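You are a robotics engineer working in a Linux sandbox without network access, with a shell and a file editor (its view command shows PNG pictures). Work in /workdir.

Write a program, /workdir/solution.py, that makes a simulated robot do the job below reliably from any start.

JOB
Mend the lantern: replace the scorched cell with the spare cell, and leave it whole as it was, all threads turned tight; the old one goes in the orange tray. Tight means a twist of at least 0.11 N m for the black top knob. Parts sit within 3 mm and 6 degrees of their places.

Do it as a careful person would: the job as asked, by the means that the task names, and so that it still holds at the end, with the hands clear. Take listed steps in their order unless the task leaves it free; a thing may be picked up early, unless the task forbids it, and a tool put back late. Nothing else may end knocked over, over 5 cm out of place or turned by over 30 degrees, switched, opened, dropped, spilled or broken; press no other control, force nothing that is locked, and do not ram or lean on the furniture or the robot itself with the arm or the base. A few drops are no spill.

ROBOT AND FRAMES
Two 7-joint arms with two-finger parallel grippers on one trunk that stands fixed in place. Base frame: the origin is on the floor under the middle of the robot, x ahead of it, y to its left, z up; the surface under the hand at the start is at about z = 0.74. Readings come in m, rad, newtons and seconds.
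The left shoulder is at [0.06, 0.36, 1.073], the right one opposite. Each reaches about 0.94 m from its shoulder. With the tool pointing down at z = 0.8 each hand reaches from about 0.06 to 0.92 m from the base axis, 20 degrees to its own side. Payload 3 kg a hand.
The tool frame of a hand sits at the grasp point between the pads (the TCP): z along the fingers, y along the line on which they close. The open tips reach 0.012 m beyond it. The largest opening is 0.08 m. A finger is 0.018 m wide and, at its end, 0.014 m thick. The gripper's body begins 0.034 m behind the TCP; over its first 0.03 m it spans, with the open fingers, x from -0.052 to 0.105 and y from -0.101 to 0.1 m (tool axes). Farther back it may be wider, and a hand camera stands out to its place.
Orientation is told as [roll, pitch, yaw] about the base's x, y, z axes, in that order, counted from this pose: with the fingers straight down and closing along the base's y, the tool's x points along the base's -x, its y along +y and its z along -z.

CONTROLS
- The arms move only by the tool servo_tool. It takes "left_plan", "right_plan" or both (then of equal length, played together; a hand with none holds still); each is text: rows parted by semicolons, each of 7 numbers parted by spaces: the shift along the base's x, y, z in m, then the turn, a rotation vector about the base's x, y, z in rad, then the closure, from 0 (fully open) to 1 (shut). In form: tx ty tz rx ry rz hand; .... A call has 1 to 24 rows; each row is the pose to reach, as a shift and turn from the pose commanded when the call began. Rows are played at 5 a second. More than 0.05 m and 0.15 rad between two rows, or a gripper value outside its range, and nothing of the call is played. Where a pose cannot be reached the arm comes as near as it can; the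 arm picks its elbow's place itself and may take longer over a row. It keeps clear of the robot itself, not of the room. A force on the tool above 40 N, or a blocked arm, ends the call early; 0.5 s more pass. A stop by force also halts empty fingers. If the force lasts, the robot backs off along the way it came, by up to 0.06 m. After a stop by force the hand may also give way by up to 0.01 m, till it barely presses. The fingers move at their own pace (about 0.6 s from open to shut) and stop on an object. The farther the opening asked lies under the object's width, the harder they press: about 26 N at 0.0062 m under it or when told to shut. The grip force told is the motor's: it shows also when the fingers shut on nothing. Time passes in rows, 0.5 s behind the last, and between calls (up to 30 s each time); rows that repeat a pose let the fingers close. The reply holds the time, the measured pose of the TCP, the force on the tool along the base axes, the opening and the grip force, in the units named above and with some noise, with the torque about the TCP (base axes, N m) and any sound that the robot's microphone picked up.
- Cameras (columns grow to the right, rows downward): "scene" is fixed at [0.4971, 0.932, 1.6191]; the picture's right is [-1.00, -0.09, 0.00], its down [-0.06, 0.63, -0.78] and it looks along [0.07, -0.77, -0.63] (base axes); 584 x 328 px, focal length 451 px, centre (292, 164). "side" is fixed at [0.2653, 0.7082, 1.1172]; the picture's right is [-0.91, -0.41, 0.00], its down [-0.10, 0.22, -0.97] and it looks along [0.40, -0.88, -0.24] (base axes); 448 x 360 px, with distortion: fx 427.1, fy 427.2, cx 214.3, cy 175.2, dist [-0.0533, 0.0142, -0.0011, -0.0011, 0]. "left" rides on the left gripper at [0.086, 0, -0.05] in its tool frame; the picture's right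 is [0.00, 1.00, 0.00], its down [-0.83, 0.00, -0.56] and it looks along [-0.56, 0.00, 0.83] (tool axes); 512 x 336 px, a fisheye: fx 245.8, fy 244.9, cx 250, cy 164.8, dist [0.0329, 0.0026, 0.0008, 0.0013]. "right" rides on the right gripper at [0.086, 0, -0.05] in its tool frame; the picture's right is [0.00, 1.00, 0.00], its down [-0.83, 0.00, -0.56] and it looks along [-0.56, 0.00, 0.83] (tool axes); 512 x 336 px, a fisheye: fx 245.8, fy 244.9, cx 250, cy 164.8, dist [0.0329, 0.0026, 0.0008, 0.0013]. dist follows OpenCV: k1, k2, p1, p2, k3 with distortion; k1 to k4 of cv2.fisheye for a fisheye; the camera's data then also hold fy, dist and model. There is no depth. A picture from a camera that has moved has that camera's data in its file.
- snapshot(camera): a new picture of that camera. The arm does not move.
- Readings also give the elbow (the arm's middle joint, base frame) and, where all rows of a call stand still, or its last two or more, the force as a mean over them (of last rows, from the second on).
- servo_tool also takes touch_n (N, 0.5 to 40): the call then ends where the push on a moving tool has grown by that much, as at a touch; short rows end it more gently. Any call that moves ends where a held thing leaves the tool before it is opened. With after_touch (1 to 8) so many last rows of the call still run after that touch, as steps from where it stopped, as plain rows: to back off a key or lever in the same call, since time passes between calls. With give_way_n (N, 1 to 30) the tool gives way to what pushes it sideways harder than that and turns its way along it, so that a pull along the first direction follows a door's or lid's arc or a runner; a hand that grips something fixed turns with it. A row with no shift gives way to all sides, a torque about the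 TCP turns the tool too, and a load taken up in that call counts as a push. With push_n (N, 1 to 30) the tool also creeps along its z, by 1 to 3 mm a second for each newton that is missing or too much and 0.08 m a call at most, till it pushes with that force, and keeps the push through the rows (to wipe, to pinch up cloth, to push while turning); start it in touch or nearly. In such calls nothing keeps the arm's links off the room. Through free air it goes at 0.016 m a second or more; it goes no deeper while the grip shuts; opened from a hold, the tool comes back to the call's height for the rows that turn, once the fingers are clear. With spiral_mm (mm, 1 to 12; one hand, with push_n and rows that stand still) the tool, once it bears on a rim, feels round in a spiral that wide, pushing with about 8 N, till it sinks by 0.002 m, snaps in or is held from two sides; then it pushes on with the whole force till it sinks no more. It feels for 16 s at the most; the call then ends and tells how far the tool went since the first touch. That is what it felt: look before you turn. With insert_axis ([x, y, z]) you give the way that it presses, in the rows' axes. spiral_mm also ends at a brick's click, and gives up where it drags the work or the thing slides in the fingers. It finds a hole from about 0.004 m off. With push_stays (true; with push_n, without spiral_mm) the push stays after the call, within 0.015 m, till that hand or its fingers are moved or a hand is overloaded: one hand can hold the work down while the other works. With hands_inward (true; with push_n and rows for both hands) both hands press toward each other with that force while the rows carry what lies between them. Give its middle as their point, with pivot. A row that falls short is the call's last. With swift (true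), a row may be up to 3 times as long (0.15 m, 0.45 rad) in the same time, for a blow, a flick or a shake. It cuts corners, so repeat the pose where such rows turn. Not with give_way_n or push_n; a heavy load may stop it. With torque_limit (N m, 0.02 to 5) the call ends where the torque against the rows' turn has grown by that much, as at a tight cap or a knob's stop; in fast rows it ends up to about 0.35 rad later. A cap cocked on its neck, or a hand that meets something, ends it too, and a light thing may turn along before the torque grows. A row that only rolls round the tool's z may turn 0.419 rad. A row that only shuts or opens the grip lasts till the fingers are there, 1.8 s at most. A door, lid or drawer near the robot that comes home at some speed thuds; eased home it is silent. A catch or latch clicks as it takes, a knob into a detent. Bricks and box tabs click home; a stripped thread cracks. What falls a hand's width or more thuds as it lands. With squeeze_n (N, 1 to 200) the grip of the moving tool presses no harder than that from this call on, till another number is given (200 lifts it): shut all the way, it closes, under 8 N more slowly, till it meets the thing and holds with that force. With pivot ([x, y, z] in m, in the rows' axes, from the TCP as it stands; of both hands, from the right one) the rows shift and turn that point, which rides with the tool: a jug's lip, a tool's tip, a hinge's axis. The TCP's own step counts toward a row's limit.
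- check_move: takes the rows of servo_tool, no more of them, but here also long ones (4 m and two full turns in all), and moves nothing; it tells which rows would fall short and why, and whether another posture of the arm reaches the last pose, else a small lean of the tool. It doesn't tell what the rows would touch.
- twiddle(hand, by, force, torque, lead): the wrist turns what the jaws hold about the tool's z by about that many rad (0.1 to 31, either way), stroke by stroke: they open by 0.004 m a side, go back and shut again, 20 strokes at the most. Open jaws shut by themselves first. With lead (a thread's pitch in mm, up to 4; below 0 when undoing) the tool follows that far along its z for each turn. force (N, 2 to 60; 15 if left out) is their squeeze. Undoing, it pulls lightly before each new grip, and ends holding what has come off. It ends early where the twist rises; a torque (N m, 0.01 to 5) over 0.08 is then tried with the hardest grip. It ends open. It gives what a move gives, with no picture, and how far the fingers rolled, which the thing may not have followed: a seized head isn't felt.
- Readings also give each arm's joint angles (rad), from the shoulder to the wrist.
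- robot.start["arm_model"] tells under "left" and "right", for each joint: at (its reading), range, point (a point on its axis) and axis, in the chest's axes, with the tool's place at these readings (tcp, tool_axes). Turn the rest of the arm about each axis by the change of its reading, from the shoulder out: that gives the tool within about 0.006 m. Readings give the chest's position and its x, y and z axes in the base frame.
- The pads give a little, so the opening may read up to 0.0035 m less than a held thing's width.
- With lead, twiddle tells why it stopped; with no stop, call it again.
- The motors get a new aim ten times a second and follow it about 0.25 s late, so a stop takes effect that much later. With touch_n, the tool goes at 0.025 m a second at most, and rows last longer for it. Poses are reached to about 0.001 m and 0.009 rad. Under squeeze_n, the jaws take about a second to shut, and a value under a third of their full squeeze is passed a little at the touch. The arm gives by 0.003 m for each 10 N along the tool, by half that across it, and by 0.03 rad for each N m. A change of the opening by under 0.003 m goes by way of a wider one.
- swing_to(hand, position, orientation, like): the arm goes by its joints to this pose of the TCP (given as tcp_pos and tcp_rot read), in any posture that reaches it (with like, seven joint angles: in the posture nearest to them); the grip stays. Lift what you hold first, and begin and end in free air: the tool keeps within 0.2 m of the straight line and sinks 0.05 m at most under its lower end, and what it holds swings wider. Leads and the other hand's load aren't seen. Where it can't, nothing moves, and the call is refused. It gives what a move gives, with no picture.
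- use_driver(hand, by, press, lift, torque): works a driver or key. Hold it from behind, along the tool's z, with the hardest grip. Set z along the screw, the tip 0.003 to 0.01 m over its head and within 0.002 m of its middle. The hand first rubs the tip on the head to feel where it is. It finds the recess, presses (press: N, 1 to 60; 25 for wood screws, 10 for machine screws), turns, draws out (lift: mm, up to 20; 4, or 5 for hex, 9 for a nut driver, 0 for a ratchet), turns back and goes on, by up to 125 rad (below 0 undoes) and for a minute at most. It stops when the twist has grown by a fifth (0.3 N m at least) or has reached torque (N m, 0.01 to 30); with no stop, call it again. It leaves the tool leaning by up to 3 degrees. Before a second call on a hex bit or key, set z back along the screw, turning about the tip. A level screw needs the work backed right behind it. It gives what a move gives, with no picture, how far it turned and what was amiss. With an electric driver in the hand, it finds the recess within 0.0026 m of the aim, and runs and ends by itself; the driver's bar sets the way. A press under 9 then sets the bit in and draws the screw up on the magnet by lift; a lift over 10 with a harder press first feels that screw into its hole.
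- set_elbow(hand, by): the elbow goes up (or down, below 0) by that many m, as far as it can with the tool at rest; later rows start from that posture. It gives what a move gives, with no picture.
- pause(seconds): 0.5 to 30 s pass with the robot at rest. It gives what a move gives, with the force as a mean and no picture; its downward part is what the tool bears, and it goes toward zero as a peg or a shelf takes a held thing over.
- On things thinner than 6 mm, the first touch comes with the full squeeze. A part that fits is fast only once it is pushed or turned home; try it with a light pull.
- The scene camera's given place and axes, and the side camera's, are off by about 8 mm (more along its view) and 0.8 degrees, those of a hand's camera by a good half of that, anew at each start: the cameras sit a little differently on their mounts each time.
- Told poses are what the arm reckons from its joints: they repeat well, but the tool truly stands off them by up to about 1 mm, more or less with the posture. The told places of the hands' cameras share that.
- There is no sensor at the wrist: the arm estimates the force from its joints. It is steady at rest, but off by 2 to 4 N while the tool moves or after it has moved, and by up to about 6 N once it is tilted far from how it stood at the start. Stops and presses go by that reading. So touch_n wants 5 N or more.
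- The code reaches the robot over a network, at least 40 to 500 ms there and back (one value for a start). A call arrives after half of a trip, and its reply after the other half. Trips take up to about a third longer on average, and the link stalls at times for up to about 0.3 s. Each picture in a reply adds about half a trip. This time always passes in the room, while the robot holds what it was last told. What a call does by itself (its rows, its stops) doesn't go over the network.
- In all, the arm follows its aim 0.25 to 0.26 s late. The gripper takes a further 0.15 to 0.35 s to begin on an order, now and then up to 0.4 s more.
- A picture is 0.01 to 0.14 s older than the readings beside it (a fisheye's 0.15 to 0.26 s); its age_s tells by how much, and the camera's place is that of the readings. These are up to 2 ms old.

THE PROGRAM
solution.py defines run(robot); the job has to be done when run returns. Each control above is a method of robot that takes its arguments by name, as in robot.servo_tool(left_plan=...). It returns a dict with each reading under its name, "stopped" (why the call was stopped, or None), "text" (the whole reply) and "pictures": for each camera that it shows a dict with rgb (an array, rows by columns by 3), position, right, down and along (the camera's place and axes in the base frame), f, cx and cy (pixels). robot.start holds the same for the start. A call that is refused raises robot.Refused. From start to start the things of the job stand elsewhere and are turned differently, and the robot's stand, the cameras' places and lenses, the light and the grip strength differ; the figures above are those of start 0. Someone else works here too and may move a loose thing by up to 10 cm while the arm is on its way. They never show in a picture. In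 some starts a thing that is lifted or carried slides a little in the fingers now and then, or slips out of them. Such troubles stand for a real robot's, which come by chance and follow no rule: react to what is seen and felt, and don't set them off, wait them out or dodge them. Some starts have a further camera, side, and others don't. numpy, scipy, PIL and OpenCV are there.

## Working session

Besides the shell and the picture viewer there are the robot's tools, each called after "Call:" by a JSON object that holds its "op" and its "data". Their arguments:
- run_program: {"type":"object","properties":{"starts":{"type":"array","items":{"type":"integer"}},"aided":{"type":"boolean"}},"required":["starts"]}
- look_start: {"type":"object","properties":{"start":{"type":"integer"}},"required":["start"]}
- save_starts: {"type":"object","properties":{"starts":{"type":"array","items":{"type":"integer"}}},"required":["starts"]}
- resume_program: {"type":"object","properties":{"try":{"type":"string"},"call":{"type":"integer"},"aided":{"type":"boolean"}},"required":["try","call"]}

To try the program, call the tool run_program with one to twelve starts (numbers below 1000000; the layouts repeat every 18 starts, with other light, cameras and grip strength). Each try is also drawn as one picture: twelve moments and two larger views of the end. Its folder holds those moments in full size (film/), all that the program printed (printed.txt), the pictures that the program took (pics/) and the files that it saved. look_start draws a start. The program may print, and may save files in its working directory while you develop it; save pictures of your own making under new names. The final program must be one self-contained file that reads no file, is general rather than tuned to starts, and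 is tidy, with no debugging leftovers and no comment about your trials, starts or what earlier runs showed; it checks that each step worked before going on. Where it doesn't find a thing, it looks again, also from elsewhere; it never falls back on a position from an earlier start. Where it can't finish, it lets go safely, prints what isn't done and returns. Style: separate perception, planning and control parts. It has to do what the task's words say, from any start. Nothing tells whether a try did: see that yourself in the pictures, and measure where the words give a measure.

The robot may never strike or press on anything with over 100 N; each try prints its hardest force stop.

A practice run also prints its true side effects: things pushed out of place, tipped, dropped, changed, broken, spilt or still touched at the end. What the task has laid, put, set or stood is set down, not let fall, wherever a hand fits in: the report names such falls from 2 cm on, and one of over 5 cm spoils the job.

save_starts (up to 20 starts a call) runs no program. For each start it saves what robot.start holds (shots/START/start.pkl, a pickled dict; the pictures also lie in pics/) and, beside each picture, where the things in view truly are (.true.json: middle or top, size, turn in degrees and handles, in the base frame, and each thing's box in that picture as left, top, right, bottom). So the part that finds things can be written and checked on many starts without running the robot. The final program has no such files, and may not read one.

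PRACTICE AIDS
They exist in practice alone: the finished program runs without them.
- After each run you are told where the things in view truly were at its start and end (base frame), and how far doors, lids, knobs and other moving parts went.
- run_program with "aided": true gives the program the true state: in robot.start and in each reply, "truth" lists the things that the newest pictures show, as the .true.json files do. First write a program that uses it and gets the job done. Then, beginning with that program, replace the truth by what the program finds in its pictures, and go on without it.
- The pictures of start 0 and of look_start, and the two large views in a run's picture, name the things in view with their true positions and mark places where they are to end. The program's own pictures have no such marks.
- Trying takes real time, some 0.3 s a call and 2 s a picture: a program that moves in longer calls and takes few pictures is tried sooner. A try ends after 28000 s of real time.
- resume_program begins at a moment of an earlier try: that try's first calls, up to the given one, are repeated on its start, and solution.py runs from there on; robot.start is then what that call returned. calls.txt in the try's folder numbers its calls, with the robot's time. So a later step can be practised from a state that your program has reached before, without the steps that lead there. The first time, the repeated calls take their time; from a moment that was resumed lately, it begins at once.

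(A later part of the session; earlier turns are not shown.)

```bash
cd /workdir && grep -A32 "t380 .*no way" runs/026_start14/log.txt | grep -v "look p" | cut -c1-220; echo; grep "ELBOW" runs/026_start1[25670]/log.txt runs/026_start5/log.txt| cut -c6-190 | awk 'NR%2==0'; grep -h "blocked" runs/026*/log.txt | cut -c1-200
```

```text
t380 c263 PRINT Trouble: the right arm has no way there.
t380 c263 take_off lamp deck
t380 c263 identify
t387 c266 dispose
t387 c266  pick scorched cell
t391 c268   approach [1: S(0.6784 -0.1846 0.8050 y72 l35)] 0.9050 -> S(0.6784 -0.1846 0.8050 y72 l35) S(0.6788 -0.1843 0.9188 y71 l17) cpu0.0
t391 c269   check scorched cell -> True knob[0.2 1.1 -0.1] hood[-0.6 0.8 -0.3] deck[-0.5 -0.  0.2] spare[0.2 2.2 0.5] tray[4. 5.] foot[-0.4 0.5] y-0/-18 cpu0.4
t400 c272   lower 0.8551 -> False S(0.6780 -0.1848 0.8548 y72 l35) cpu0.0
t400 c273   check scorched cell -> True knob[0.1 0.8 -0.1] hood[-0.6 0.8 -0.3] deck[-0.2 -0.1 0.1] spare[0.2 2.2 0.5] tray[4. 5.] foot[-0.1 0.2] y-0/-18 cpu0.5
t406 c275   lower 0.8052 -> False S(0.6787 -0.1851 0.8052 y72 l35) cpu0.0
t411 c280   grip scorched cell -> None w0.0176 cpu0.0
t414 c283     fit_held True [-0.1  0.6 -0.1] lean35.0
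t414 c283   check None -> True knob[0.5 0.2 -0.1] hood[-0.6 0.8 -0.3] deck[-0.8 -0.7 0.1] old*[-0.1 0.1 0.2] spare[0.2 2.2 0.5] tray[4. 5.] foot[-0.2 0.2] y-0/-18 cpu0.3
t420 c286 PRINT Trouble: the right arm has fallen short.
t420 c286 park scorched cell right
t425 c288 PRINT Trouble: the right arm has fallen short.
t425 c288 park scorched cell right
t427 c290  approach [270: S(0.6779 0.0380 0.7916 y33 l35)] 0.7800 -> S(0.6779 0.0380 0.7916 y33 l35) S(0.6778 0.0369 0.8331 y33 l17) cpu0.0
t427 c291    fit_held True [-0.2 -0.1 -0.4] lean34.9
t427 c291  check None -> True knob[0.5 0.2 -0.1] hood[-1.6 1.8 -0.3] deck[-0.8 -0.7 0.1] old*[-0.2 0.5 0.2] tilt18/18 spare[0.2 2.2 0.5] tray[3. 0.] foot[-0.2 0.2] y-0/-18 cpu0.2
t434 c293    ! stopped in row 16 (right hand): the force on the tool changed by as mu [] [0.6783, 0.0385, 0.7923] [0.2, -0.1, 2.7]
t434 c293  lower 0.7831 -> True S(0.6783 0.0385 0.7923 y33 l35) cpu0.0
t437 c296  check scorched cell -> True knob[0.5 0.2 -0.1] hood[-1.6 1.8 -0.3] deck[-0.8 -0.7 0.1] old[0.4 0.9 0.7] spare[0.2 2.2 0.5] tray[3. 1.] foot[-0.2 0.2] y-0/-18 cpu0.2
t437 c296 dispose
t437 c296  pick scorched cell
t440 c298   approach [36: S(0.6769 0.0392 0.7916 y33 l35)] 0.9050 -> S(0.6769 0.0392 0.7916 y33 l35) S(0.6767 0.0392 0.9187 y33 l17) cpu0.0

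026_start12/log.txt:t467 c312    ELBOW [0.255, -0.6091, 1.1559] [-1.15, 1.21, 1.189, 2.321, -2.449, 0.553, 1.286] [0.5892, -0.1994, 0.8384] [-0.002, -0.789, 0.477]
026_start12/log.txt:t470 c314    ELBOW [0.2469, -0.611, 1.1658] [-1.178, 1.183, 1.211, 2.349, -2.426, 0.548, 1.283] [0.584, -0.2028, 0.8495] [-0.002, -0.789, 0.477]
026_start12/log.txt:t472 c316    ELBOW [0.2469, -0.611, 1.1658] [-1.178, 1.182, 1.211, 2.349, -2.424, 0.546, 1.281] [0.5842, -0.2029, 0.8496] [-0.002, -0.787, 0.476]
026_start12/log.txt:t516 c340    ELBOW [0.161, -0.2752, 1.372] [-1.993, -0.194, 2.374, 2.33, 2.238, 0.195, -2.217] [0.5835, -0.2033, 0.9409] [-0.005, -0.785, 0.482]
026_start12/log.txt:t614 c397     ELBOW [0.208, -0.166, 1.29] [-1.988, -0.642, 2.379, 2.155, 1.984, 0.365, -1.749] [0.6235, -0.1832, 0.8385] [-0.009, -0.602, 0.487]
026_start12/log.txt:t617 c399     ELBOW [0.189, -0.181, 1.3141] [-1.916, -0.548, 2.318, 2.272, 2.032, 0.354, -1.834] [0.5911, -0.1995, 0.8503] [-0.009, -0.602, 0.487]
026_start12/log.txt:t619 c401   ELBOW [0.189, -0.181, 1.3141] [-1.916, -0.548, 2.318, 2.272, 2.032, 0.354, -1.834] [0.5911, -0.1995, 0.8503] [-0.009, -0.602, 0.487]
026_start15/log.txt:t460 c309    ELBOW [0.2518, -0.545, 1.262] [-1.042, 0.812, 1.066, 2.327, -2.477, 0.522, 1.869] [0.5989, -0.2652, 0.8364] [0.002, -0.761, 0.14]
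026_start15/log.txt:t463 c311    ELBOW [0.2172, -0.5892, 1.2451] [-1.255, 0.908, 1.215, 2.475, -2.466, 0.628, 1.74] [0.5631, -0.2704, 0.8475] [0.002, -0.761, 0.14]
026_start15/log.txt:t465 c313   ELBOW [0.2172, -0.5892, 1.2451] [-1.255, 0.908, 1.215, 2.475, -2.466, 0.628, 1.74] [0.5632, -0.2704, 0.8475] [0.002, -0.761, 0.14]
026_start15/log.txt:t555 c365    ELBOW [0.2281, -0.5371, 1.2899] [-1.119, 0.705, 1.112, 2.47, -2.581, 0.538, 2.032] [0.5528, -0.2719, 0.8377] [-0.006, -0.775, 0.138]
026_start15/log.txt:t558 c367    ELBOW [0.2009, -0.6058, 1.2349] [-1.332, 0.953, 1.255, 2.538, -2.501, 0.674, 1.717] [0.5469, -0.2726, 0.8501] [0.002, -0.775, 0.141]
026_start15/log.txt:t561 c369    ELBOW [0.2009, -0.6058, 1.2349] [-1.332, 0.953, 1.253, 2.538, -2.501, 0.672, 1.717] [0.547, -0.2727, 0.8499] [0.004, -0.775, 0.141]
026_start15/log.txt:t685 c438      ELBOW [0.2442, -0.5321, 1.281] [-1.011, 0.702, 0.887, 2.304, 0.115, 0.031, -1.197] [0.6495, -0.3873, 0.8407] [-0.002, -0.607, 0.74]
026_start15/log.txt:t691 c441      ELBOW [0.2669, -0.5461, 1.2441] [-0.946, 0.833, 0.805, 2.26, 0.075, -0.038, -1.237] [0.6494, -0.3861, 0.7906] [0.005, -0.615, 0.745]
026_start15/log.txt:t694 c443      ELBOW [0.2679, -0.5439, 1.2452] [-0.937, 0.826, 0.798, 2.267, 0.079, -0.058, -1.232] [0.6491, -0.3868, 0.7908] [-0.009, -0.613, 0.745]
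026_start15/log.txt:t700 c447     ELBOW [0.2191, -0.274, 1.3451] [0.684, 0.344, -0.419, 2.314, 2.848, 0.089, -2.641] [0.5379, -0.2736, 0.8386] [0.002, -0.604, 0.129]
026_start15/log.txt:t704 c449     ELBOW [0.1969, -0.25, 1.3481] [0.969, 0.344, -0.658, 2.368, 2.67, 0.113, -2.382] [0.5319, -0.2739, 0.8506] [0.0, -0.613, 0.131]
026_start15/log.txt:t706 c451     ELBOW [0.1969, -0.25, 1.3481] [0.969, 0.344, -0.656, 2.367, 2.67, 0.112, -2.384] [0.5322, -0.274, 0.8507] [-0.002, -0.613, 0.131]
026_start15/log.txt:t746 c473    ELBOW [0.059, -0.1011, 1.2719] [1.897, 0.873, -1.501, 2.599, 1.937, 0.583, -1.234] [0.5321, -0.2742, 0.9208] [-0.004, -0.611, 0.134]
026_start15/log.txt:t795 c506     ELBOW [0.1299, -0.053, 1.16] [1.6, 1.213, -1.257, 2.334, 2.152, 0.749, -1.185] [0.6073, -0.2631, 0.841] [0.002, -0.613, 0.122]
026_start15/log.txt:t798 c509     ELBOW [0.129, -0.0529, 1.1609] [1.6, 1.211, -1.258, 2.339, 2.155, 0.757, -1.199] [0.606, -0.2637, 0.8406] [0.002, -0.612, 0.131]
026_start15/log.txt:t802 c511     ELBOW [0.1401, -0.0501, 1.1373] [1.56, 1.271, -1.187, 2.299, 2.25, 0.756, -1.23] [0.6077, -0.2637, 0.8049] [0.002, -0.612, 0.131]
026_start15/log.txt:t805 c513    ELBOW [0.128, -0.0559, 1.1699] [1.609, 1.185, -1.286, 2.346, 2.114, 0.754, -1.187] [0.6077, -0.2643, 0.8548] [0.002, -0.612, 0.131]
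026_start16/log.txt:t471 c338    ELBOW [0.253, -0.249, 1.312] [-2.33, -0.562, 2.269, 2.279, 1.948, 0.784, -2.218] [0.6284, -0.3634, 0.8474] [0.003, -0.747, 0.63]
026_start16/log.txt:t474 c340    ELBOW [0.2511, -0.255, 1.3161] [-2.344, -0.541, 2.276, 2.292, 1.932, 0.78, -2.234] [0.6245, -0.3664, 0.8491] [0.002, -0.747, 0.639]
026_start16/log.txt:t476 c342    ELBOW [0.2511, -0.255, 1.3161] [-2.344, -0.541, 2.276, 2.292, 1.93, 0.778, -2.232] [0.6245, -0.3663, 0.8492] [0.002, -0.747, 0.639]
026_start17/log.txt:t351 c226      ELBOW [0.276, -0.534, 1.2461] [-0.909, 0.836, 0.881, 2.171, -0.061, 0.216, -1.307] [0.6632, -0.3136, 0.8185] [0.0, -0.611, 1.096]
026_start17/log.txt:t353 c229      ELBOW [0.277, -0.5329, 1.2459] [-0.904, 0.836, 0.878, 2.171, -0.059, 0.208, -1.3] [0.664, -0.3128, 0.8175] [0.0, -0.611, 1.088]
026_start17/log.txt:t358 c231      ELBOW [0.2971, -0.5361, 1.2122] [-0.841, 0.942, 0.796, 2.126, -0.093, 0.145, -1.33] [0.6631, -0.3135, 0.7675] [0.0, -0.611, 1.088]
026_start17/log.txt:t361 c233      ELBOW [0.2971, -0.5361, 1.2122] [-0.841, 0.941, 0.798, 2.122, -0.093, 0.148, -1.328] [0.6641, -0.3138, 0.7687] [0.0, -0.611, 1.086]
026_start5/log.txt:t1100 c637    ELBOW [-0.05, -0.5341, 1.327] [0.721, -0.846, -0.775, 2.52, -0.567, 1.34, 0.295] [0.4205, -0.4396, 1.0999] [0.0, -0.002, -0.005]
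```

```bash
cd /workdir && sed -n '283,290p' runs/026_start14/calls.txt | cut -c1-700; grep -n "t4[3-7][0-9] " runs/026_start14/log.txt | grep -v "look p" | cut -c1-200 | tail -16; grep -n "t\(88[0-9]\|[6-8][0-9][0-9]\) " runs/026_start12/log.txt | grep "approach\|fit_held" | cut -c1-170
```

```text
283 414.4 s snapshot
284 416.6 s set_elbow
285 417.8 s servo_tool
286 419.9 s servo_tool
287 421.0 s check_move
288 425.0 s servo_tool
289 426.0 s check_move
290 427.3 s servo_tool
193:t437 c296  pick scorched cell
194:t440 c298   approach [36: S(0.6769 0.0392 0.7916 y33 l35)] 0.9050 -> S(0.6769 0.0392 0.7916 y33 l35) S(0.6767 0.0392 0.9187 y33 l17) cpu0.0
196:t440 c299   check scorched cell -> True knob[0.5 0.2 -0.1] hood[-1.6 1.8 -0.3] deck[-1.1 1.2 0.2] old[0.8 1. 0.3] spare[0.2 2.2 0.5] tray[2. 0.] foot[-0.2 0.2] y-0/-18 cpu0.2
197:t451 c303   lower 0.8411 -> False S(0.6766 0.0401 0.8409 y33 l35) cpu0.0
199:t451 c304   check scorched cell -> True knob[0.5 0.2 -0.1] hood[-1.6 1.8 -0.3] deck[-1.1 1.2 0.2] old[0.7 0.8 0.7] spare[0.2 2.2 0.5] tray[4. 1.] foot[-0.2 0.2] y-0/-18 cpu0.2
200:t460 c309   lower 0.7916 -> False S(0.6774 0.0392 0.7915 y33 l35) cpu0.0
201:t462 c311   grip scorched cell -> None w0.0176 cpu0.0
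203:t463 c313     fit_held True [ 0.2  0.8 -0.2] lean35.2
204:t463 c313   check None -> True knob[0.5 0.2 -0.1] hood[-1.6 1.8 -0.3] deck[-1.1 1.2 0.2] old*[-0.5 0.4 0.8] spare[0.2 2.2 0.5] tray[4. 1.] foot[-0.2 0.2] y-0/-18 cpu0.2
205:t470 c315 PRINT Trouble: the right arm has fallen short.
206:t470 c315 park scorched cell right
207:t474 c317 PRINT Trouble: the right arm has fallen short.
208:t474 c317 park scorched cell right
209:t477 c319  approach [269: S(0.6783 0.0380 0.7909 y33 l35)] 0.7800 -> S(0.6783 0.0380 0.7909 y33 l35) S(0.6782 0.0378 0.8323 y33 l17) cpu0.0
211:t477 c320    fit_held True [0.1 0.5 0.3] lean35.1
212:t477 c320  check None -> True knob[0.5 0.2 -0.1] hood[-1.6 1.8 -0.3] deck[-1.1 1.2 0.2] old*[-0.4 1.1 0.4] tilt18/18 spare[0.2 2.2 0.5] tray[2. 1.] foot[-0.2 0.2] y-0/-18 cpu0.2
248:t609 c395      fit_held True [ 0.2 -0.1 -1. ] lean34.5
273:t677 c433    approach [2: S(0.5701 -0.2198 0.7530 y31 l0)] 0.9050 -> S(0.5701 -0.2198 0.7530 y31 l0) S(0.5700 -0.2202 0.9155 y31 l-0) cpu0.0
282:t703 c448      fit_held True [-0.1 -0.1 -0.1] lean-89.7
285:t709 c450    approach [168: S(0.7236 0.0288 0.7527 y-28 l0)] 0.7800 -> S(0.7236 0.0288 0.7527 y-28 l0) S(0.7236 0.0289 0.7934 y-28 l0) cpu0.1
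287:t709 c451      fit_held True [ 0.1  0.5 -0.1] lean-89.9
294:t726 c459    approach [8: S(0.7232 0.0266 0.7562 y151 l-25)] 0.9050 -> S(0.7232 0.0266 0.7562 y151 l-25) S(0.7228 0.0267 0.9188 y151 l-25) cpu0.0
303:t751 c473      fit_held True [ 0.6  0.1 -0.1] lean64.9
306:t753 c475    approach [193: S(0.7236 0.0289 0.7560 y152 l-25)] 0.7800 -> S(0.7236 0.0289 0.7560 y152 l-25) S(0.7236 0.0286 0.7957 y152 l-25) cpu0.0
308:t753 c476      fit_held True [-0.3 -0.4 -0.4] lean65.0
315:t765 c483    approach [6: S(0.7248 0.0304 0.7562 y152 l-25)] 0.9050 -> S(0.7248 0.0304 0.7562 y152 l-25) S(0.7243 0.0306 0.9190 y152 l-25) cpu0.0
324:t790 c498      fit_held True [-0.4  0.  -0.5] lean65.3
327:t792 c500    approach [194: S(0.7241 0.0285 0.7562 y152 l-25)] 0.7800 -> S(0.7241 0.0285 0.7562 y152 l-25) S(0.7242 0.0290 0.7970 y152 l-25) cpu0.0
329:t792 c501      fit_held True [0.  0.2 0.4] lean65.4
336:t803 c508    approach [8: S(0.7235 0.0291 0.7562 y151 l-25)] 0.9050 -> S(0.7235 0.0291 0.7562 y151 l-25) S(0.7236 0.0290 0.9194 y152 l-25) cpu0.0
345:t830 c524      fit_held True [-0.2  0.3 -0.2] lean64.9
348:t832 c526    approach [194: S(0.7234 0.0291 0.7564 y152 l-25)] 0.7800 -> S(0.7234 0.0291 0.7564 y152 l-25) S(0.7235 0.0291 0.7968 y152 l-25) cpu0.0
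350:t832 c527      fit_held True [ 0.1  0.  -0.1] lean64.9
357:t844 c534    approach [6: S(0.7239 0.0297 0.7562 y152 l-25)] 0.9050 -> S(0.7239 0.0297 0.7562 y152 l-25) S(0.7233 0.0292 0.9198 y152 l-25) cpu0.0
366:t872 c552      fit_held True [0.3 0.1 0. ] lean65.1
369:t874 c554    approach [193: S(0.7237 0.0288 0.7558 y152 l-25)] 0.7800 -> S(0.7237 0.0288 0.7558 y152 l-25) S(0.7242 0.0283 0.7959 y152 l-25) cpu0.0
371:t874 c555      fit_held True [-0.1 -0.   0. ] lean65.2
381:t886 c562    approach [6: S(0.7246 0.0291 0.7562 y152 l-25)] 0.9050 -> S(0.7246 0.0291 0.7562 y152 l-25) S(0.7246 0.0290 0.9189 y152 l-25) cpu0.0
```

```bash
cd /workdir && ls && wc -l src/* && cat build.py && cat src/a_geometry.py src/b_models.py
```

```text
build.py
crop.py
dev
ls_truth.py
mont.py
pics
pr.sh
runs
shots
solution.py
src
src_021
src_024
src_old
start0
topng.py
v
  189 src/a_geometry.py
  175 src/b_models.py
  651 src/c_perception.py
  323 src/d_planning.py
  570 src/e_control.py
 1908 total
import sys
parts=[open('/workdir/src/%s.py'%n).read().strip('\n') for n in('a_geometry','b_models','c_perception','d_planning','e_control')]
text='\n\n\n'.join(parts)+'\n'
for extra in sys.argv[1:]: text+='\n\n'+open('/workdir/dev/%s.py'%extra).read()
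open('/workdir/solution.py','w').write(text)
compile(text,'solution.py','exec'); print(len(text.split('\n')),'lines')
"""Mend the lantern: swap its scorched cell for the spare one, and put the old one in the tray.

The file has five parts: geometry, the models of the things, perception, planning and control.
Lengths are in metres, angles in radians, and poses are 4 x 4 matrices in the robot's base frame.
"""
import itertools
import math
from contextlib import suppress
from functools import cached_property, partial
from typing import NamedTuple

import cv2
import numpy as np
from scipy import ndimage
from scipy.spatial.transform import Rotation

# ======================================================================================
# Geometry
# ======================================================================================

TABLE = 0.74
UP = np.array([0.0, 0.0, 1.0])
FINGERS_DOWN = np.diag([-1.0, 1.0, -1.0])


def wrap(angle):
    return (angle + math.pi) % math.tau - math.pi


def heading(angle):
    return np.array([math.cos(angle), math.sin(angle), 0.0])


def bearing(vector):
    return math.atan2(vector[1], vector[0])


def unit(vectors):
    return vectors / np.maximum(np.linalg.norm(vectors, axis=-1, keepdims=True), 1e-12)


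def frame(position=(0, 0, 0), axes=None):
    pose = np.eye(4)
    pose[:3, 3] = position
    if axes is not None:
        pose[:3, :3] = axes
    return pose


def turned(yaw, pitch=0.0):
    return Rotation.from_euler('yz', [pitch, yaw]).as_matrix()


def nudge(twist):
    """The small motion given by three shifts and a rotation vector."""
    return frame(twist[:3], Rotation.from_rotvec(twist[3:6]).as_matrix())


def carry(pose, points):
    return np.asarray(points) @ pose[:3, :3].T + pose[:3, 3]


def inverse(pose):
    return frame(-pose[:3, :3].T @ pose[:3, 3], pose[:3, :3].T)


def lattice(reach, count, dimensions):
    """Evenly spaced points round the origin, so many along each axis."""
    return np.array(list(itertools.product(np.linspace(-reach, reach, count), repeat=dimensions)))


def solve(residuals, spread, softness, guess):
    """Improves a guess by robust Gauss-Newton steps; each unknown is expected to be 0 within its spread."""
    spread, guess = np.array(spread, float), guess.copy()
    free = np.flatnonzero(spread)
    prior = spread[free] ** -2
    for _ in range(4):
        error = residuals(guess)
        slopes = np.column_stack([(residuals(guess + 1e-5 * np.eye(len(guess))[i]) - error) / 1e-5 for i in free])
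        weight = 0.1 / (softness ** 2 + error ** 2)  # neighbouring residuals repeat each other's errors
        guess[free] -= np.linalg.solve(slopes.T * weight @ slopes + np.diag(prior),
                                       slopes.T @ (weight * error) + prior * guess[free])
    return guess


def slab(origin, rays, low, high):
    """Distances at which rays enter and leave the space between two parallel planes."""
    rays = np.where(np.abs(rays) < 1e-9, 1e-9, rays)
    first, second = (low - origin) / rays, (high - origin) / rays
    return np.minimum(first, second), np.maximum(first, second)


def line(start, end, spacing):
    """Points along a line, and its direction at each."""
    count = max(1, round(np.linalg.norm(end - start) / spacing))
    points = start + np.outer((np.arange(count) + 0.5) / count, end - start)
    return points, np.tile(unit(end - start), (count, 1))


class Stance(NamedTuple):
    """A pose of a hand whose fingers close level; a positive lean brings its camera side lower."""
    position: np.ndarray
    yaw: float
    lean: float = 0.0

    @property
    def pose(self):
        return frame(self.position, turned(self.yaw, -self.lean) @ FINGERS_DOWN)

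    def shifted(self, shift):
        return self._replace(position=self.position + shift)

    def at_height(self, height):
        return self.shifted((height - self.position[2]) * UP)

    def steps_to(self, goal, stride):
        """Evenly spaced stances that lead to the goal."""
        count = max(1, math.ceil(np.linalg.norm(goal.position - self.position) / stride),
                    math.ceil(math.hypot(goal.yaw - self.yaw, goal.lean - self.lean) / 0.12))
        return [Stance(*(a + (b - a) * (step + 1) / count for a, b in zip(self, goal))) for step in range(count)]


class Cylinder:
    """A solid of one colour whose axis runs along z."""

    def __init__(self, colour, radius, low, high, centre=(0, 0, 0)):
        self.colour, self.radius, self.low, self.high = colour, radius, low, high
        self.centre = np.array(centre, float)

    def hit(self, origin, rays):
        origin = origin - self.centre
        flat = np.maximum(rays[:, 0] ** 2 + rays[:, 1] ** 2, 1e-12)
        middle = -(rays[:, :2] @ origin[:2]) / flat
        square = middle ** 2 - (origin[:2] @ origin[:2] - self.radius ** 2) / flat
        half = np.sqrt(np.maximum(square, 0))
        near, far = slab(origin[2], rays[:, 2], self.low, self.high)
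        near, far = np.maximum(near, middle - half), np.minimum(far, middle + half)
        return np.where((square > 0) & (near < far) & (near > 0), near, np.inf)

    def distance(self, points):
        points = points - self.centre
        beside = np.hypot(points[..., 0], points[..., 1]) - self.radius
        beyond = np.maximum(self.low - points[..., 2], points[..., 2] - self.high)
        return np.hypot(np.maximum(beside, 0), np.maximum(beyond, 0))

    def rim(self, height, spacing):
        angles = np.linspace(0, math.tau, max(8, round(math.tau * self.radius / spacing)), endpoint=False)
        outward = np.column_stack([np.cos(angles), np.sin(angles), 0 * angles])
        return self.centre + self.radius * outward + height * UP, np.cross(UP, outward)

    def outline(self, eye, spacing):
        """The curves that may show as edges from the eye."""
        curves = [self.rim(self.low, spacing), self.rim(self.high, spacing)]
        distance = np.linalg.norm((eye - self.centre)[:2])
        if distance > self.radius:
            for side in (-1, 1):
                angle = bearing(eye - self.centre) + side * math.acos(self.radius / distance)
                foot = self.centre + self.radius * heading(angle)
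                curves.append(line(foot + self.low * UP, foot + self.high * UP, spacing))
        return curves

    def skin(self, spacing):
        heights = np.linspace(self.low, self.high, 2 + int((self.high - self.low) / spacing))
        return np.vstack([self.rim(height, spacing)[0] for height in heights] + [self.centre + self.high * UP])


class Box:
    """A solid of one colour between two corners."""

    def __init__(self, colour, corner, opposite):
        self.colour = colour
        self.low, self.high = np.minimum(corner, opposite), np.maximum(corner, opposite)

    def hit(self, origin, rays):
        near, far = slab(origin, rays, self.low, self.high)
        near, far = near.max(axis=1), far.min(axis=1)
        return np.where((near < far) & (near > 0), near, np.inf)

    def distance(self, points):
        return np.linalg.norm(points - np.clip(points, self.low, self.high), axis=-1)

    def outline(self, eye, spacing):
        corners = np.array(list(itertools.product(*zip(self.low, self.high))))
        return [line(a, b, spacing) for a, b in itertools.combinations(corners, 2) if np.count_nonzero(a - b) == 1]

    def skin(self, spacing):
        return np.vstack([points for points, _ in self.outline(None, spacing)])


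# ======================================================================================
# Models of the things
# ======================================================================================

GREEN, WHITE, GREY, DARK, PURPLE, RED, BROWN, ORANGE, BARE, OTHER, HIDDEN = range(11)

FLOOR = 0.014  # height of the foot's inner floor, on which cells and hood stand
SLEEVE_TOP = 0.042
ROD_TOP = 0.131
SLOTS = [0.017 * heading(math.radians(angle)) + FLOOR * UP for angle in (30, 150, 270)]
THREAD_LEAD = 0.001 / math.tau  # the knob's rise for each radian
THREAD_ANGLE = 6.15 * math.tau  # from tight to off
TIGHT = 0.11  # N m
NOTCH = 0.15  # the knob's last turns are made in steps of this size
TRAY_SIZE = np.array([0.128, 0.098, 0.027])
TRAY_FLOOR = 0.004
CELL_LEAN = math.radians(35)  # a hand that takes a cell leans away from the rod
CAMERA = np.array([0.086, 0, -0.05])  # in the tool frame
GAZE = np.array([-0.56, 0, 0.83])


def good_cell_solids():
    return [Cylinder(PURPLE, 0.009, 0, 0.0539), Cylinder(RED, 0.009, 0.0539, 0.0644),
            Cylinder(WHITE, 0.0066, 0.0644, 0.065)]


def scorched_cell_solids():
    return [Cylinder(BROWN, 0.009, 0, 0.0538), Cylinder(DARK, 0.009, 0.0538, 0.0643)]


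def unknown_cell_solids():
    return [Cylinder(HIDDEN, 0.009, 0, 0.065)]


def foot_solids():
    """The lantern's foot with its rod and the sleeves of its cells; the boxes are its handle."""
    sleeves = [Cylinder(DARK, 0.012, 0, SLEEVE_TOP - FLOOR, slot) for slot in SLOTS]
    return [Cylinder(GREEN, 0.0399, 0.0012, 0.0136), Cylinder(GREEN, 0.0367, 0.0136, 0.0217),
            Box(GREEN, (-0.0911, -0.0103, 0.0005), (-0.036, 0.0103, 0.0241)),
            Box(RED, (-0.0621, -0.0049, 0.0241), (-0.0463, 0.0049, 0.0246)),
            Cylinder(WHITE, 0.0028, FLOOR, ROD_TOP)] + sleeves


def hood_solids():
    return [Cylinder(GREEN, 0.0319, 0, 0.0725), Cylinder(GREEN, 0.028, 0.0725, 0.0757),
            Cylinder(WHITE, 0.0259, 0.0757, 0.1064), Cylinder(GREEN, 0.0263, 0.1064, 0.1097)]


def deck_solids():
    return [Cylinder(GREEN, 0.027, 0, 0.0043), Cylinder(WHITE, 0.0109, 0.0043, 0.0343)]


def knob_solids():
    return [Cylinder(DARK, 0.0086, 0, 0.010), Cylinder(DARK, 0.015, 0.010, 0.0197)]


def tray_solids():
    x, y, height = TRAY_SIZE * (0.5, 0.5, 1)
    walls = [Box(ORANGE, (side * inner[0], side * inner[1], 0), (side * x, side * y, height))
             for side in (-1, 1) for inner in ((x - 0.003, -y), (-x, y - 0.003))]
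    return walls + [Box(ORANGE, (-x, -y, 0), (x, y, TRAY_FLOOR))]


def gripper_solids(width):
    """The fingers and the body of a gripper, in the tool frame."""
    solids = [Box(HIDDEN, (-0.032, -0.105, -0.1), (0.032, 0.105, -0.035))]
    for side in (-1, 1):
        for inner, outer, back, front in ((0, 0.0145, -0.010, 0.011), (0.006, 0.021, -0.021, -0.006),
                                          (0.011, 0.028, -0.036, -0.018)):
            solids.append(Box(HIDDEN, (-0.01, side * (width / 2 + inner), back),
                              (0.01, side * (width / 2 + outer), front)))
    return solids


def wrist_solids():
    """The camera with its bracket, and what lies behind the gripper, in the tool frame."""
    return [Box(HIDDEN, (-0.052, -0.06, -0.11), (0.07, 0.06, -0.044)),
            Box(HIDDEN, (0.032, -0.03, -0.09), (0.07, 0.03, -0.034)),
            Box(HIDDEN, (0.07, -0.03, -0.09), (0.105, 0.03, -0.055)), Cylinder(HIDDEN, 0.058, -0.26, -0.1)]


class Thing:
    """A rigid thing with its origin in the middle of its underside; it may ride on another one."""

    def __init__(self, name, solids, rests=((0, 0),)):
        self.name, self.solids = name, solids
        self.rests = rests  # the (yaw, tilt) pairs in which it is looked for on the table
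        self.parent = self.local = None

    def put(self, pose, parent=None):
        self.attach(parent, pose if parent is None else inverse(parent.pose) @ pose)

    def attach(self, parent, local):
        self.parent, self.local = parent, local

    def forget(self):
        self.attach(None, None)

    def rides_on(self, other):
        return self is other or (self.parent is not None and self.parent.rides_on(other))

    def distance(self, points):
        points = carry(inverse(self.pose), points)
        return np.min([solid.distance(points) for solid in self.solids], axis=0)

    @cached_property
    def skin(self):
        """Points all over it, in its own frame."""
        return np.vstack([solid.skin(0.01) for solid in self.solids])

    @cached_property
    def height(self):
        return self.skin[:, 2].max()

    @property
    def known(self):
        return self.local is not None and (self.parent is None or self.parent.known)

    @property
    def pose(self):
        return self.local if self.parent is None else self.parent.pose @ self.local

    @property
    def position(self):
        return self.pose[:3, 3]

    @property
    def axis(self):
        return self.pose[:3, 2]

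    @property
    def yaw(self):
        return bearing(self.pose[:3, 0])

    @property
    def middle(self):
        return self.position + self.axis * self.height / 2

    @property
    def upright(self):
        return self.axis[2] > 0.9

    @property
    def upside_down(self):
        return self.axis[2] < -0.9


class Foot(Thing):
    """The lantern's foot, on which its other pieces ride."""
    HANDLE = np.array(list(itertools.product((-0.087, -0.078, -0.069), (-0.009, 0, 0.009), (0.004, 0.023))))

    def __init__(self):
        super().__init__('lantern', foot_solids(), [(yaw, 0) for yaw in np.arange(8) * math.tau / 8])


class Part(Thing):
    """A round piece of the lantern."""

    def __init__(self, name, solids, seat, entry, grip_height, lean=0.0, fallen_tilt=math.pi / 2):
        lying = [(yaw, fallen_tilt) for yaw in np.arange(12) * math.tau / 12]
        super().__init__(name, solids, [(0, 0), (0, math.pi)] + lying)
        self.seat = seat  # its place in the frame of the foot
        self.entry = entry  # the height over its seat at which it meets the lantern
        self.grip_height, self.lean = grip_height, lean  # how a hand takes it when it stands
        self.fallen_tilt = fallen_tilt
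        self.righting_tilt = math.atan(solids[0].radius / self.height)  # let go with less tilt, it stands

    @property
    def grip_point(self):
        return self.position + self.grip_height * self.axis

    def width_at(self, point):
        """How wide it is between fingers that close at a point."""
        level = (point - self.position) @ self.axis
        return 2 * max(solid.radius for solid in self.solids if solid.low - 0.01 < level < solid.high + 0.01)
```

```bash
cd /workdir && cat src/d_planning.py
```

```text
# ======================================================================================
# Planning
# ======================================================================================

SHOULDERS = {'right': np.array([0.06, -0.36, 1.073]), 'left': np.array([0.06, 0.36, 1.073])}
HOMES = {'right': Stance(np.array([0.42, -0.44, 1.1]), 0.0), 'left': Stance(np.array([0.42, 0.44, 1.1]), 0.0)}
UPPER_ARM, FOREARM, FOREARM_KINK = 0.327, 0.393, 0.21
REACH = 0.712  # of the wrist joint, from the shoulder
ROLL_RANGE = 2.7  # either way from the middle of the last joint's range
LEANS = math.radians(-50), math.radians(40)  # beyond these the gripper's body meets the table
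CRUISE = TABLE + 0.165  # above all the things
CARRY = TABLE + 0.04  # a part is carried this low, where nothing is in its way
MARGIN = 0.015
GAP = 0.008  # under a held part, before it is lowered by feel
STROKE = 3.9
TIGHTENING_STROKE = 1.35


def other_side(side):
    return 'left' if side == 'right' else 'right'


def azimuth(side, point):
    return bearing(point - SHOULDERS[side])


def middle_yaw(side, point):
    """The yaw at which a hand over the point has its last joint in the middle of its range."""
    return azimuth(side, point) + (math.pi / 4 if side == 'right' else -math.pi / 4)


def unwound(side, stance):
    middle = middle_yaw(side, stance.position)
    return stance._replace(yaw=middle + wrap(stance.yaw - middle))


def wrist(side, stance):
    along = stance.pose[:3, 2]
    behind = stance.position - 0.207 * along
    inward = SHOULDERS[side] - behind
    return behind + 0.088 * unit(inward - along * (inward @ along))


def slack(side, stance):
    """How much farther the arm could reach."""
    return REACH - np.linalg.norm(wrist(side, stance) - SHOULDERS[side])


def strain(side, stance):
    """How far the fingers point above the line of the forearm; the wrist bends only a little that way."""
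    span = wrist(side, stance) - SHOULDERS[side]
    length = np.linalg.norm(span)
    spread = math.acos((length ** 2 + FOREARM ** 2 - UPPER_ARM ** 2) / (2 * length * FOREARM))
    slope = math.asin(span[2] / length) - spread - FOREARM_KINK
    return stance.pose[:3, 2] @ (math.cos(slope) * UP - math.sin(slope) * heading(bearing(span)))


def within_reach(side, stance):
    while slack(side, stance) < 0.01:
        stance = stance.shifted(-0.005 * heading(azimuth(side, stance.position)))
    return stance


def looking_at(side, point, turn, lean, distance):
    """A stance whose camera faces the point; the turn counts from the arm's own direction."""
    stance = Stance(point, azimuth(side, point) + turn, lean)
    return unwound(side, within_reach(side, stance.shifted(-stance.pose[:3, :3] @ (CAMERA + distance * GAZE))))


def upright_lean(part):
    """The lean at which the hand that holds a part has it upright."""
    return math.atan2(-part.local[0, 2], -part.local[2, 2])


def nearest(stances, stance):
    return min(stances, key=lambda other: np.linalg.norm(other.pose - stance.pose))


class Hull:
    """The room that a hand takes up, with its forearm and with what it holds."""

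    def __init__(self, side, width, load=None):
        self.side = side
        self.pieces = [(np.eye(4), gripper_solids(width) + wrist_solids())]
        if load:
            self.pieces.append((load.local, load.solids))
        self.skin = np.vstack([carry(local, solid.skin(0.01 if isinstance(solid, Cylinder) else 1))
                               for local, solids in self.pieces for solid in solids])

    def gaps(self, stance, points):
        """The distance of each point from it."""
        joint = wrist(self.side, stance)
        forearm = SHOULDERS[self.side] - joint
        share = np.clip((points - joint) @ forearm / (forearm @ forearm), 0, 1)
        gaps = [np.linalg.norm(points - joint - share[..., None] * forearm, axis=-1) - 0.07]
        for local, solids in self.pieces:
            inside = carry(inverse(stance.pose @ local), points)
            gaps += [solid.distance(inside) for solid in solids]
        return np.min(gaps, axis=0)

    def clearance(self, stance, points):
        close = np.linalg.norm(points - stance.position, axis=1) < 0.35
        return self.gaps(stance, points[close]).min(initial=1.0)

    def lowered_to(self, stance, floor):
        """The stance at the height where the hull's lowest point is on a floor."""
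        return stance.shifted((floor - carry(stance.pose, self.skin)[:, 2].min()) * UP)


class Planner:
    """Chooses stances and routes from what is known of the scene; its lists have the best stance first."""

    def __init__(self, scene):
        self.scene = scene

    def obstacles(self, ignored=()):
        roots = [thing for thing in self.scene.loose if thing not in ignored]
        points = [carry(thing.pose, thing.skin) for thing in self.scene.things if any(map(thing.rides_on, roots))]
        return np.vstack(points + [self.scene.map.points if self.scene.map else np.zeros((0, 3))])

    def ranked(self, hull, options, ignored=()):
        """Of (stance, drawback) pairs, the stances that are in reach and touch nothing."""
        points, scored = self.obstacles(ignored), []
        for stance, drawback in options:
            stance = unwound(hull.side, stance)
            if slack(hull.side, stance) > 0 and abs(stance.yaw - middle_yaw(hull.side, stance.position)) < ROLL_RANGE:
                clearance = hull.clearance(stance, points)
                drawback += 0.15 * max(0, strain(hull.side, stance) - 0.25)
                if clearance > 0.002:
                    scored.append((drawback - min(clearance, 0.03), stance))
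        return [stance for _, stance in sorted(scored, key=lambda option: option[0])]

    def route(self, hull, start, goal, floor):
        """Stances from over the start to over the goal that keep above a floor and clear of all things."""
        points = self.obstacles()
        if floor < CRUISE:
            start = start.at_height(goal.position[2])
        path = [start] + [within_reach(hull.side, step) for step in start.steps_to(goal, 0.03)[:-1]] + [goal]
        heights = []
        for stance in path:
            height = max(stance.position[2], hull.lowered_to(stance, floor).position[2])
            while hull.clearance(stance.at_height(height), points) < MARGIN and height < 1.1:
                height += 0.005
            heights.append(height)
        return [stance.at_height(height) for stance, height in zip(path, ndimage.maximum_filter1d(heights, 3))]

    # ---- where to look from

    @staticmethod
    def surveys(side):
        outward = np.sign(SHOULDERS[side][1])
        return [Stance(np.array([0.56, outward * y, 1.1]), 0.0, -0.25) for y in (0.35, 0.0)]

    def lookouts(self, side, point):
        """Stances that show the table round a point from several sides, and then all of it."""
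        point = np.array([*point[:2], TABLE + 0.03])
        return [looking_at(side, point, turn, lean, 0.27)
                for turn, lean in ((0, -0.15), (1.3, 0), (-1.3, 0), (math.pi, -0.3))] + self.surveys(side)

    def calibration_views(self, side):
        top = self.scene.foot.position + ROD_TOP * UP
        slanted = [looking_at(side, top - 0.06 * UP, turn, lean, 0.2)
                   for turn, lean in ((-1.4, 0), (-0.2, -0.35), (0.9, 0.2), (1.8, -0.1))]
        return slanted + [within_reach(side, Stance(top, middle_yaw(side, top) + turn)) for turn in (2, 0, -2)]

    # ---- which arm

    def lantern_side(self):
        highest = Stance(self.scene.foot.position + (ROD_TOP + MARGIN + self.scene.hood.grip_height) * UP, 0)
        return 'right' if slack('right', highest) > 0 else 'left'

    def tray_side(self):
        return 'right' if slack('right', self.tray_stance('right')) > 0.005 else 'left'

    def tray_stance(self, side):
        """About how a hand stands when it lays a cell in the tray."""
        outward = azimuth(side, self.scene.tray.position)
        return Stance(self.scene.tray.position + 0.03 * UP - 0.018 * heading(outward), outward + math.pi, -CELL_LEAN)

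    # ---- taking

    def opening(self, part):
        cramped = part.lean and self.scene.seated(part) or not part.upright
        return min(0.08, part.width_at(part.grip_point if part.upright else part.middle) + (0.014 if cramped else 0.024))

    @staticmethod
    def standing_grasp(part, base, yaw, axis=UP):
        return Stance(base + part.grip_height * axis - (0.003 if part.lean else 0) * heading(yaw), yaw, part.lean)

    def slot_yaw(self, slot):
        """A hand comes at a cell's slot from outside, facing the rod."""
        return self.scene.foot.yaw + bearing(slot) + math.pi

    def grasps(self, side, part, ignored=()):
        hull = Hull(side, self.opening(part))
        turns = np.radians(np.arange(-180, 180, 15))
        natural = azimuth(side, part.position)
        if part.lean and self.scene.seated(part):
            options = [(self.standing_grasp(part, part.position, self.slot_yaw(part.seat)), 0)]
        elif part.upright:  # without its own lean it has to be set down and taken again
            options = [(self.standing_grasp(part, part.position, natural + turn, part.axis)._replace(lean=lean),
                        0.005 * abs(turn) + 0.028 * (lean != part.lean)) for turn in turns for lean in (0, CELL_LEAN)]
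        elif part.upside_down:
            options = [(Stance(part.position - 0.004 * UP, natural + turn, CELL_LEAN), 0.005 * abs(turn)) for turn in turns]
        else:  # the more the hand leans over its top end, the nearer to upright it can turn it
            options = [(Stance(part.grip_point - back * part.axis, bearing(part.axis) + flip, lean),
                        0.02 * lean * math.cos(flip) + back)
                       for back in np.arange(0, part.grip_height - 0.01, 0.04) for flip in (0, math.pi)
                       for lean in np.radians((-50, -25, 0, 20, 35)) if back == 0 or lean * math.cos(flip) >= 0]
        own = carry(part.pose, part.skin)
        options = [(stance.at_height(max(stance.position[2], hull.lowered_to(stance, TABLE + 0.002).position[2])),
                    drawback + 0.05 * abs(stance.pose[:3, 1] @ part.axis)) for stance, drawback in options]
        return self.ranked(hull, [option for option in options if hull.clearance(option[0], own) > 0.001],
                           (part.parent or part, *ignored))

    def taker(self, part, side, ignored=()):
        """The arm that can take a part, that one if possible; None if neither can."""
        return next((each for each in (side, other_side(side)) if self.grasps(each, part, ignored)), None)

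    def blocker(self, part):
        """The nearest part that can be taken away, if other parts keep the hands from this one; else None."""
        others = [other for other in self.scene.strewn if other is not part and self.taker(other, 'right')]
        if not self.taker(part, 'right', self.scene.strewn):
            return None
        return min(others, key=lambda other: other.distance(part.middle), default=None)

    # ---- setting down

    @staticmethod
    def setting(hull, part, spot, yaw, lean):
        """The stance that brings a held part down on a surface, with its middle over a spot."""
        stance = Stance(spot, yaw, lean)
        middle = carry(stance.pose @ part.local, part.height / 2 * UP)
        return hull.lowered_to(stance.shifted(spot - middle), spot[2])

    def reserved(self):
        """The hulls and stances for which later steps need room."""
        scene, foot = self.scene, self.scene.foot
        side = self.lantern_side()
        needs = [(side, Stance(foot.position + 0.1 * UP, azimuth(side, foot.position)))]
        for part in scene.strewn:
            needs += [(side, grasp) for grasp in (self.grasps(side, part) or self.grasps(side, part, scene.strewn))[:1]]
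        if scene.old.parent is not scene.tray:
            needs.append((self.tray_side(), self.tray_stance(self.tray_side())))
        if not scene.seated(scene.spare):
            for slot in SLOTS if scene.spare.seat is None else [scene.spare.seat]:
                grasp = self.standing_grasp(scene.spare, carry(foot.pose, slot), self.slot_yaw(slot))
                needs += [(each, grasp) for each in {side, self.tray_side()} if slack(each, grasp) > 0]
        return [(Hull(each, 0.07), stance) for each, stance in needs]

    def parkings(self, side, part, taker):
        """Stances that set a held part down out of the way, where the taker can reach it."""
        lean = np.clip(upright_lean(part), *LEANS)
        stands = abs(upright_lean(part) - lean) < part.righting_tilt
        turn = math.pi * (lean < -0.3)
        if not stands:  # it is laid with its top toward the taker, who can then stand it up
            way = np.sign(upright_lean(part))
            lean, turn = np.clip(upright_lean(part) - way * part.fallen_tilt, *LEANS), math.pi * (way > 0)
        if abs(lean - part.lean) > 0.3 or not stands:  # the wrist leans more easily sideways
            turn += np.sign(SHOULDERS[taker][1])
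        radius = max(np.abs(part.skin[:, 0]).max(), 0 if stands else part.height / 2)
        spots = np.stack(np.meshgrid(np.arange(0.48, 0.8, 0.02), np.arange(-0.56, 0.3, 0.02), [TABLE]), -1).reshape(-1, 3)
        spots = spots[self.scene.map.room_at(spots) > radius + 0.03]
        column = Cylinder(HIDDEN, radius, 0, part.height).skin(0.025)
        gaps = np.min([hull.gaps(stance, spots[:, None] + column).min(axis=1) for hull, stance in self.reserved()], axis=0)
        hull, takers_hull = Hull(side, 2 * radius + 0.024, part), Hull(taker, 2 * radius + 0.024)
        points, options = self.obstacles(), []
        for spot, gap in zip(spots, gaps):
            outward = azimuth(taker, spot)
            grasp = self.standing_grasp(part, spot, outward)
            if 0.05 < slack(taker, grasp) < 0.33:
                gap = min(gap, takers_hull.clearance(grasp, points))
                detour = abs(np.linalg.norm(spot - self.scene.foot.position) - 0.17)
                options.append((self.setting(hull, part, spot, outward + turn, lean), 0.05 * detour + max(0, 0.03 - gap)))
        return self.ranked(hull, options)

    def layings(self, side, cell):
        """Stances that lay a held cell in the tray."""
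        tray, hull, options = self.scene.tray, Hull(side, 0.03, cell), []
        outward = azimuth(side, tray.position)
        for lean, turn, inward in itertools.product(np.radians(np.arange(-40, 36, 5)),
                                                    np.radians(np.arange(0, 360, 20)), (0, 0.012)):
            steepness = abs(abs(upright_lean(cell) - lean) - math.pi / 2)
            if steepness < 0.55:
                spot = tray.position + TRAY_FLOOR * UP - inward * heading(outward)
                options.append((self.setting(hull, cell, spot, outward + turn, lean), 0.02 * steepness + 0.2 * inward))
        return self.ranked(hull, options)

    def seatings(self, side, part):
        """Stances that hold a part in its seat, if possible turned the way it was."""
        foot, lean = self.scene.foot, upright_lean(part)
        if part.lean:
            yaws = [self.slot_yaw(part.seat)]
        elif part is self.scene.knob:
            yaws = [middle_yaw(side, foot.position) + 0.5]
        else:
            own_yaw = bearing((Stance(foot.position, 0, lean).pose @ part.local)[:3, 0])
            yaws = [foot.yaw - own_yaw, azimuth(side, foot.position)]
        options = []
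        for rank, yaw in enumerate(yaws):
            stance = Stance(carry(foot.pose, part.seat), yaw, lean)
            options.append((stance.shifted(-stance.pose[:3, :3] @ part.local[:3, 3]), 0.02 * rank))
        return self.ranked(Hull(side, 0.03), options, [foot])

    @staticmethod
    def way_out(part, stance):
        """Stances by which a part leaves its seat; a cell is drawn away from the rod once it is out of its sleeve."""
        free = stance.shifted((part.entry + GAP) * UP)
        return [free, free.shifted(-0.04 * heading(stance.yaw))] if part.lean else [free]

    def entrances(self, side, part):
        return [self.way_out(part, seating)[-1] for seating in self.seatings(side, part)]

    # ---- turning the knob

    def stroke_start(self, side, way):
        return middle_yaw(side, self.scene.foot.position) - way * STROKE / 2

    def tightening_start(self, side):
        """A yaw from which the camera has the lantern's handle in view for a whole stroke."""
        foot = self.scene.foot
        starts = middle_yaw(side, foot.position) + np.array([-1.0, 0.7, 2.4])
        return min(starts, key=lambda start: abs(wrap(start - TIGHTENING_STROKE / 2 - foot.yaw)))
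```

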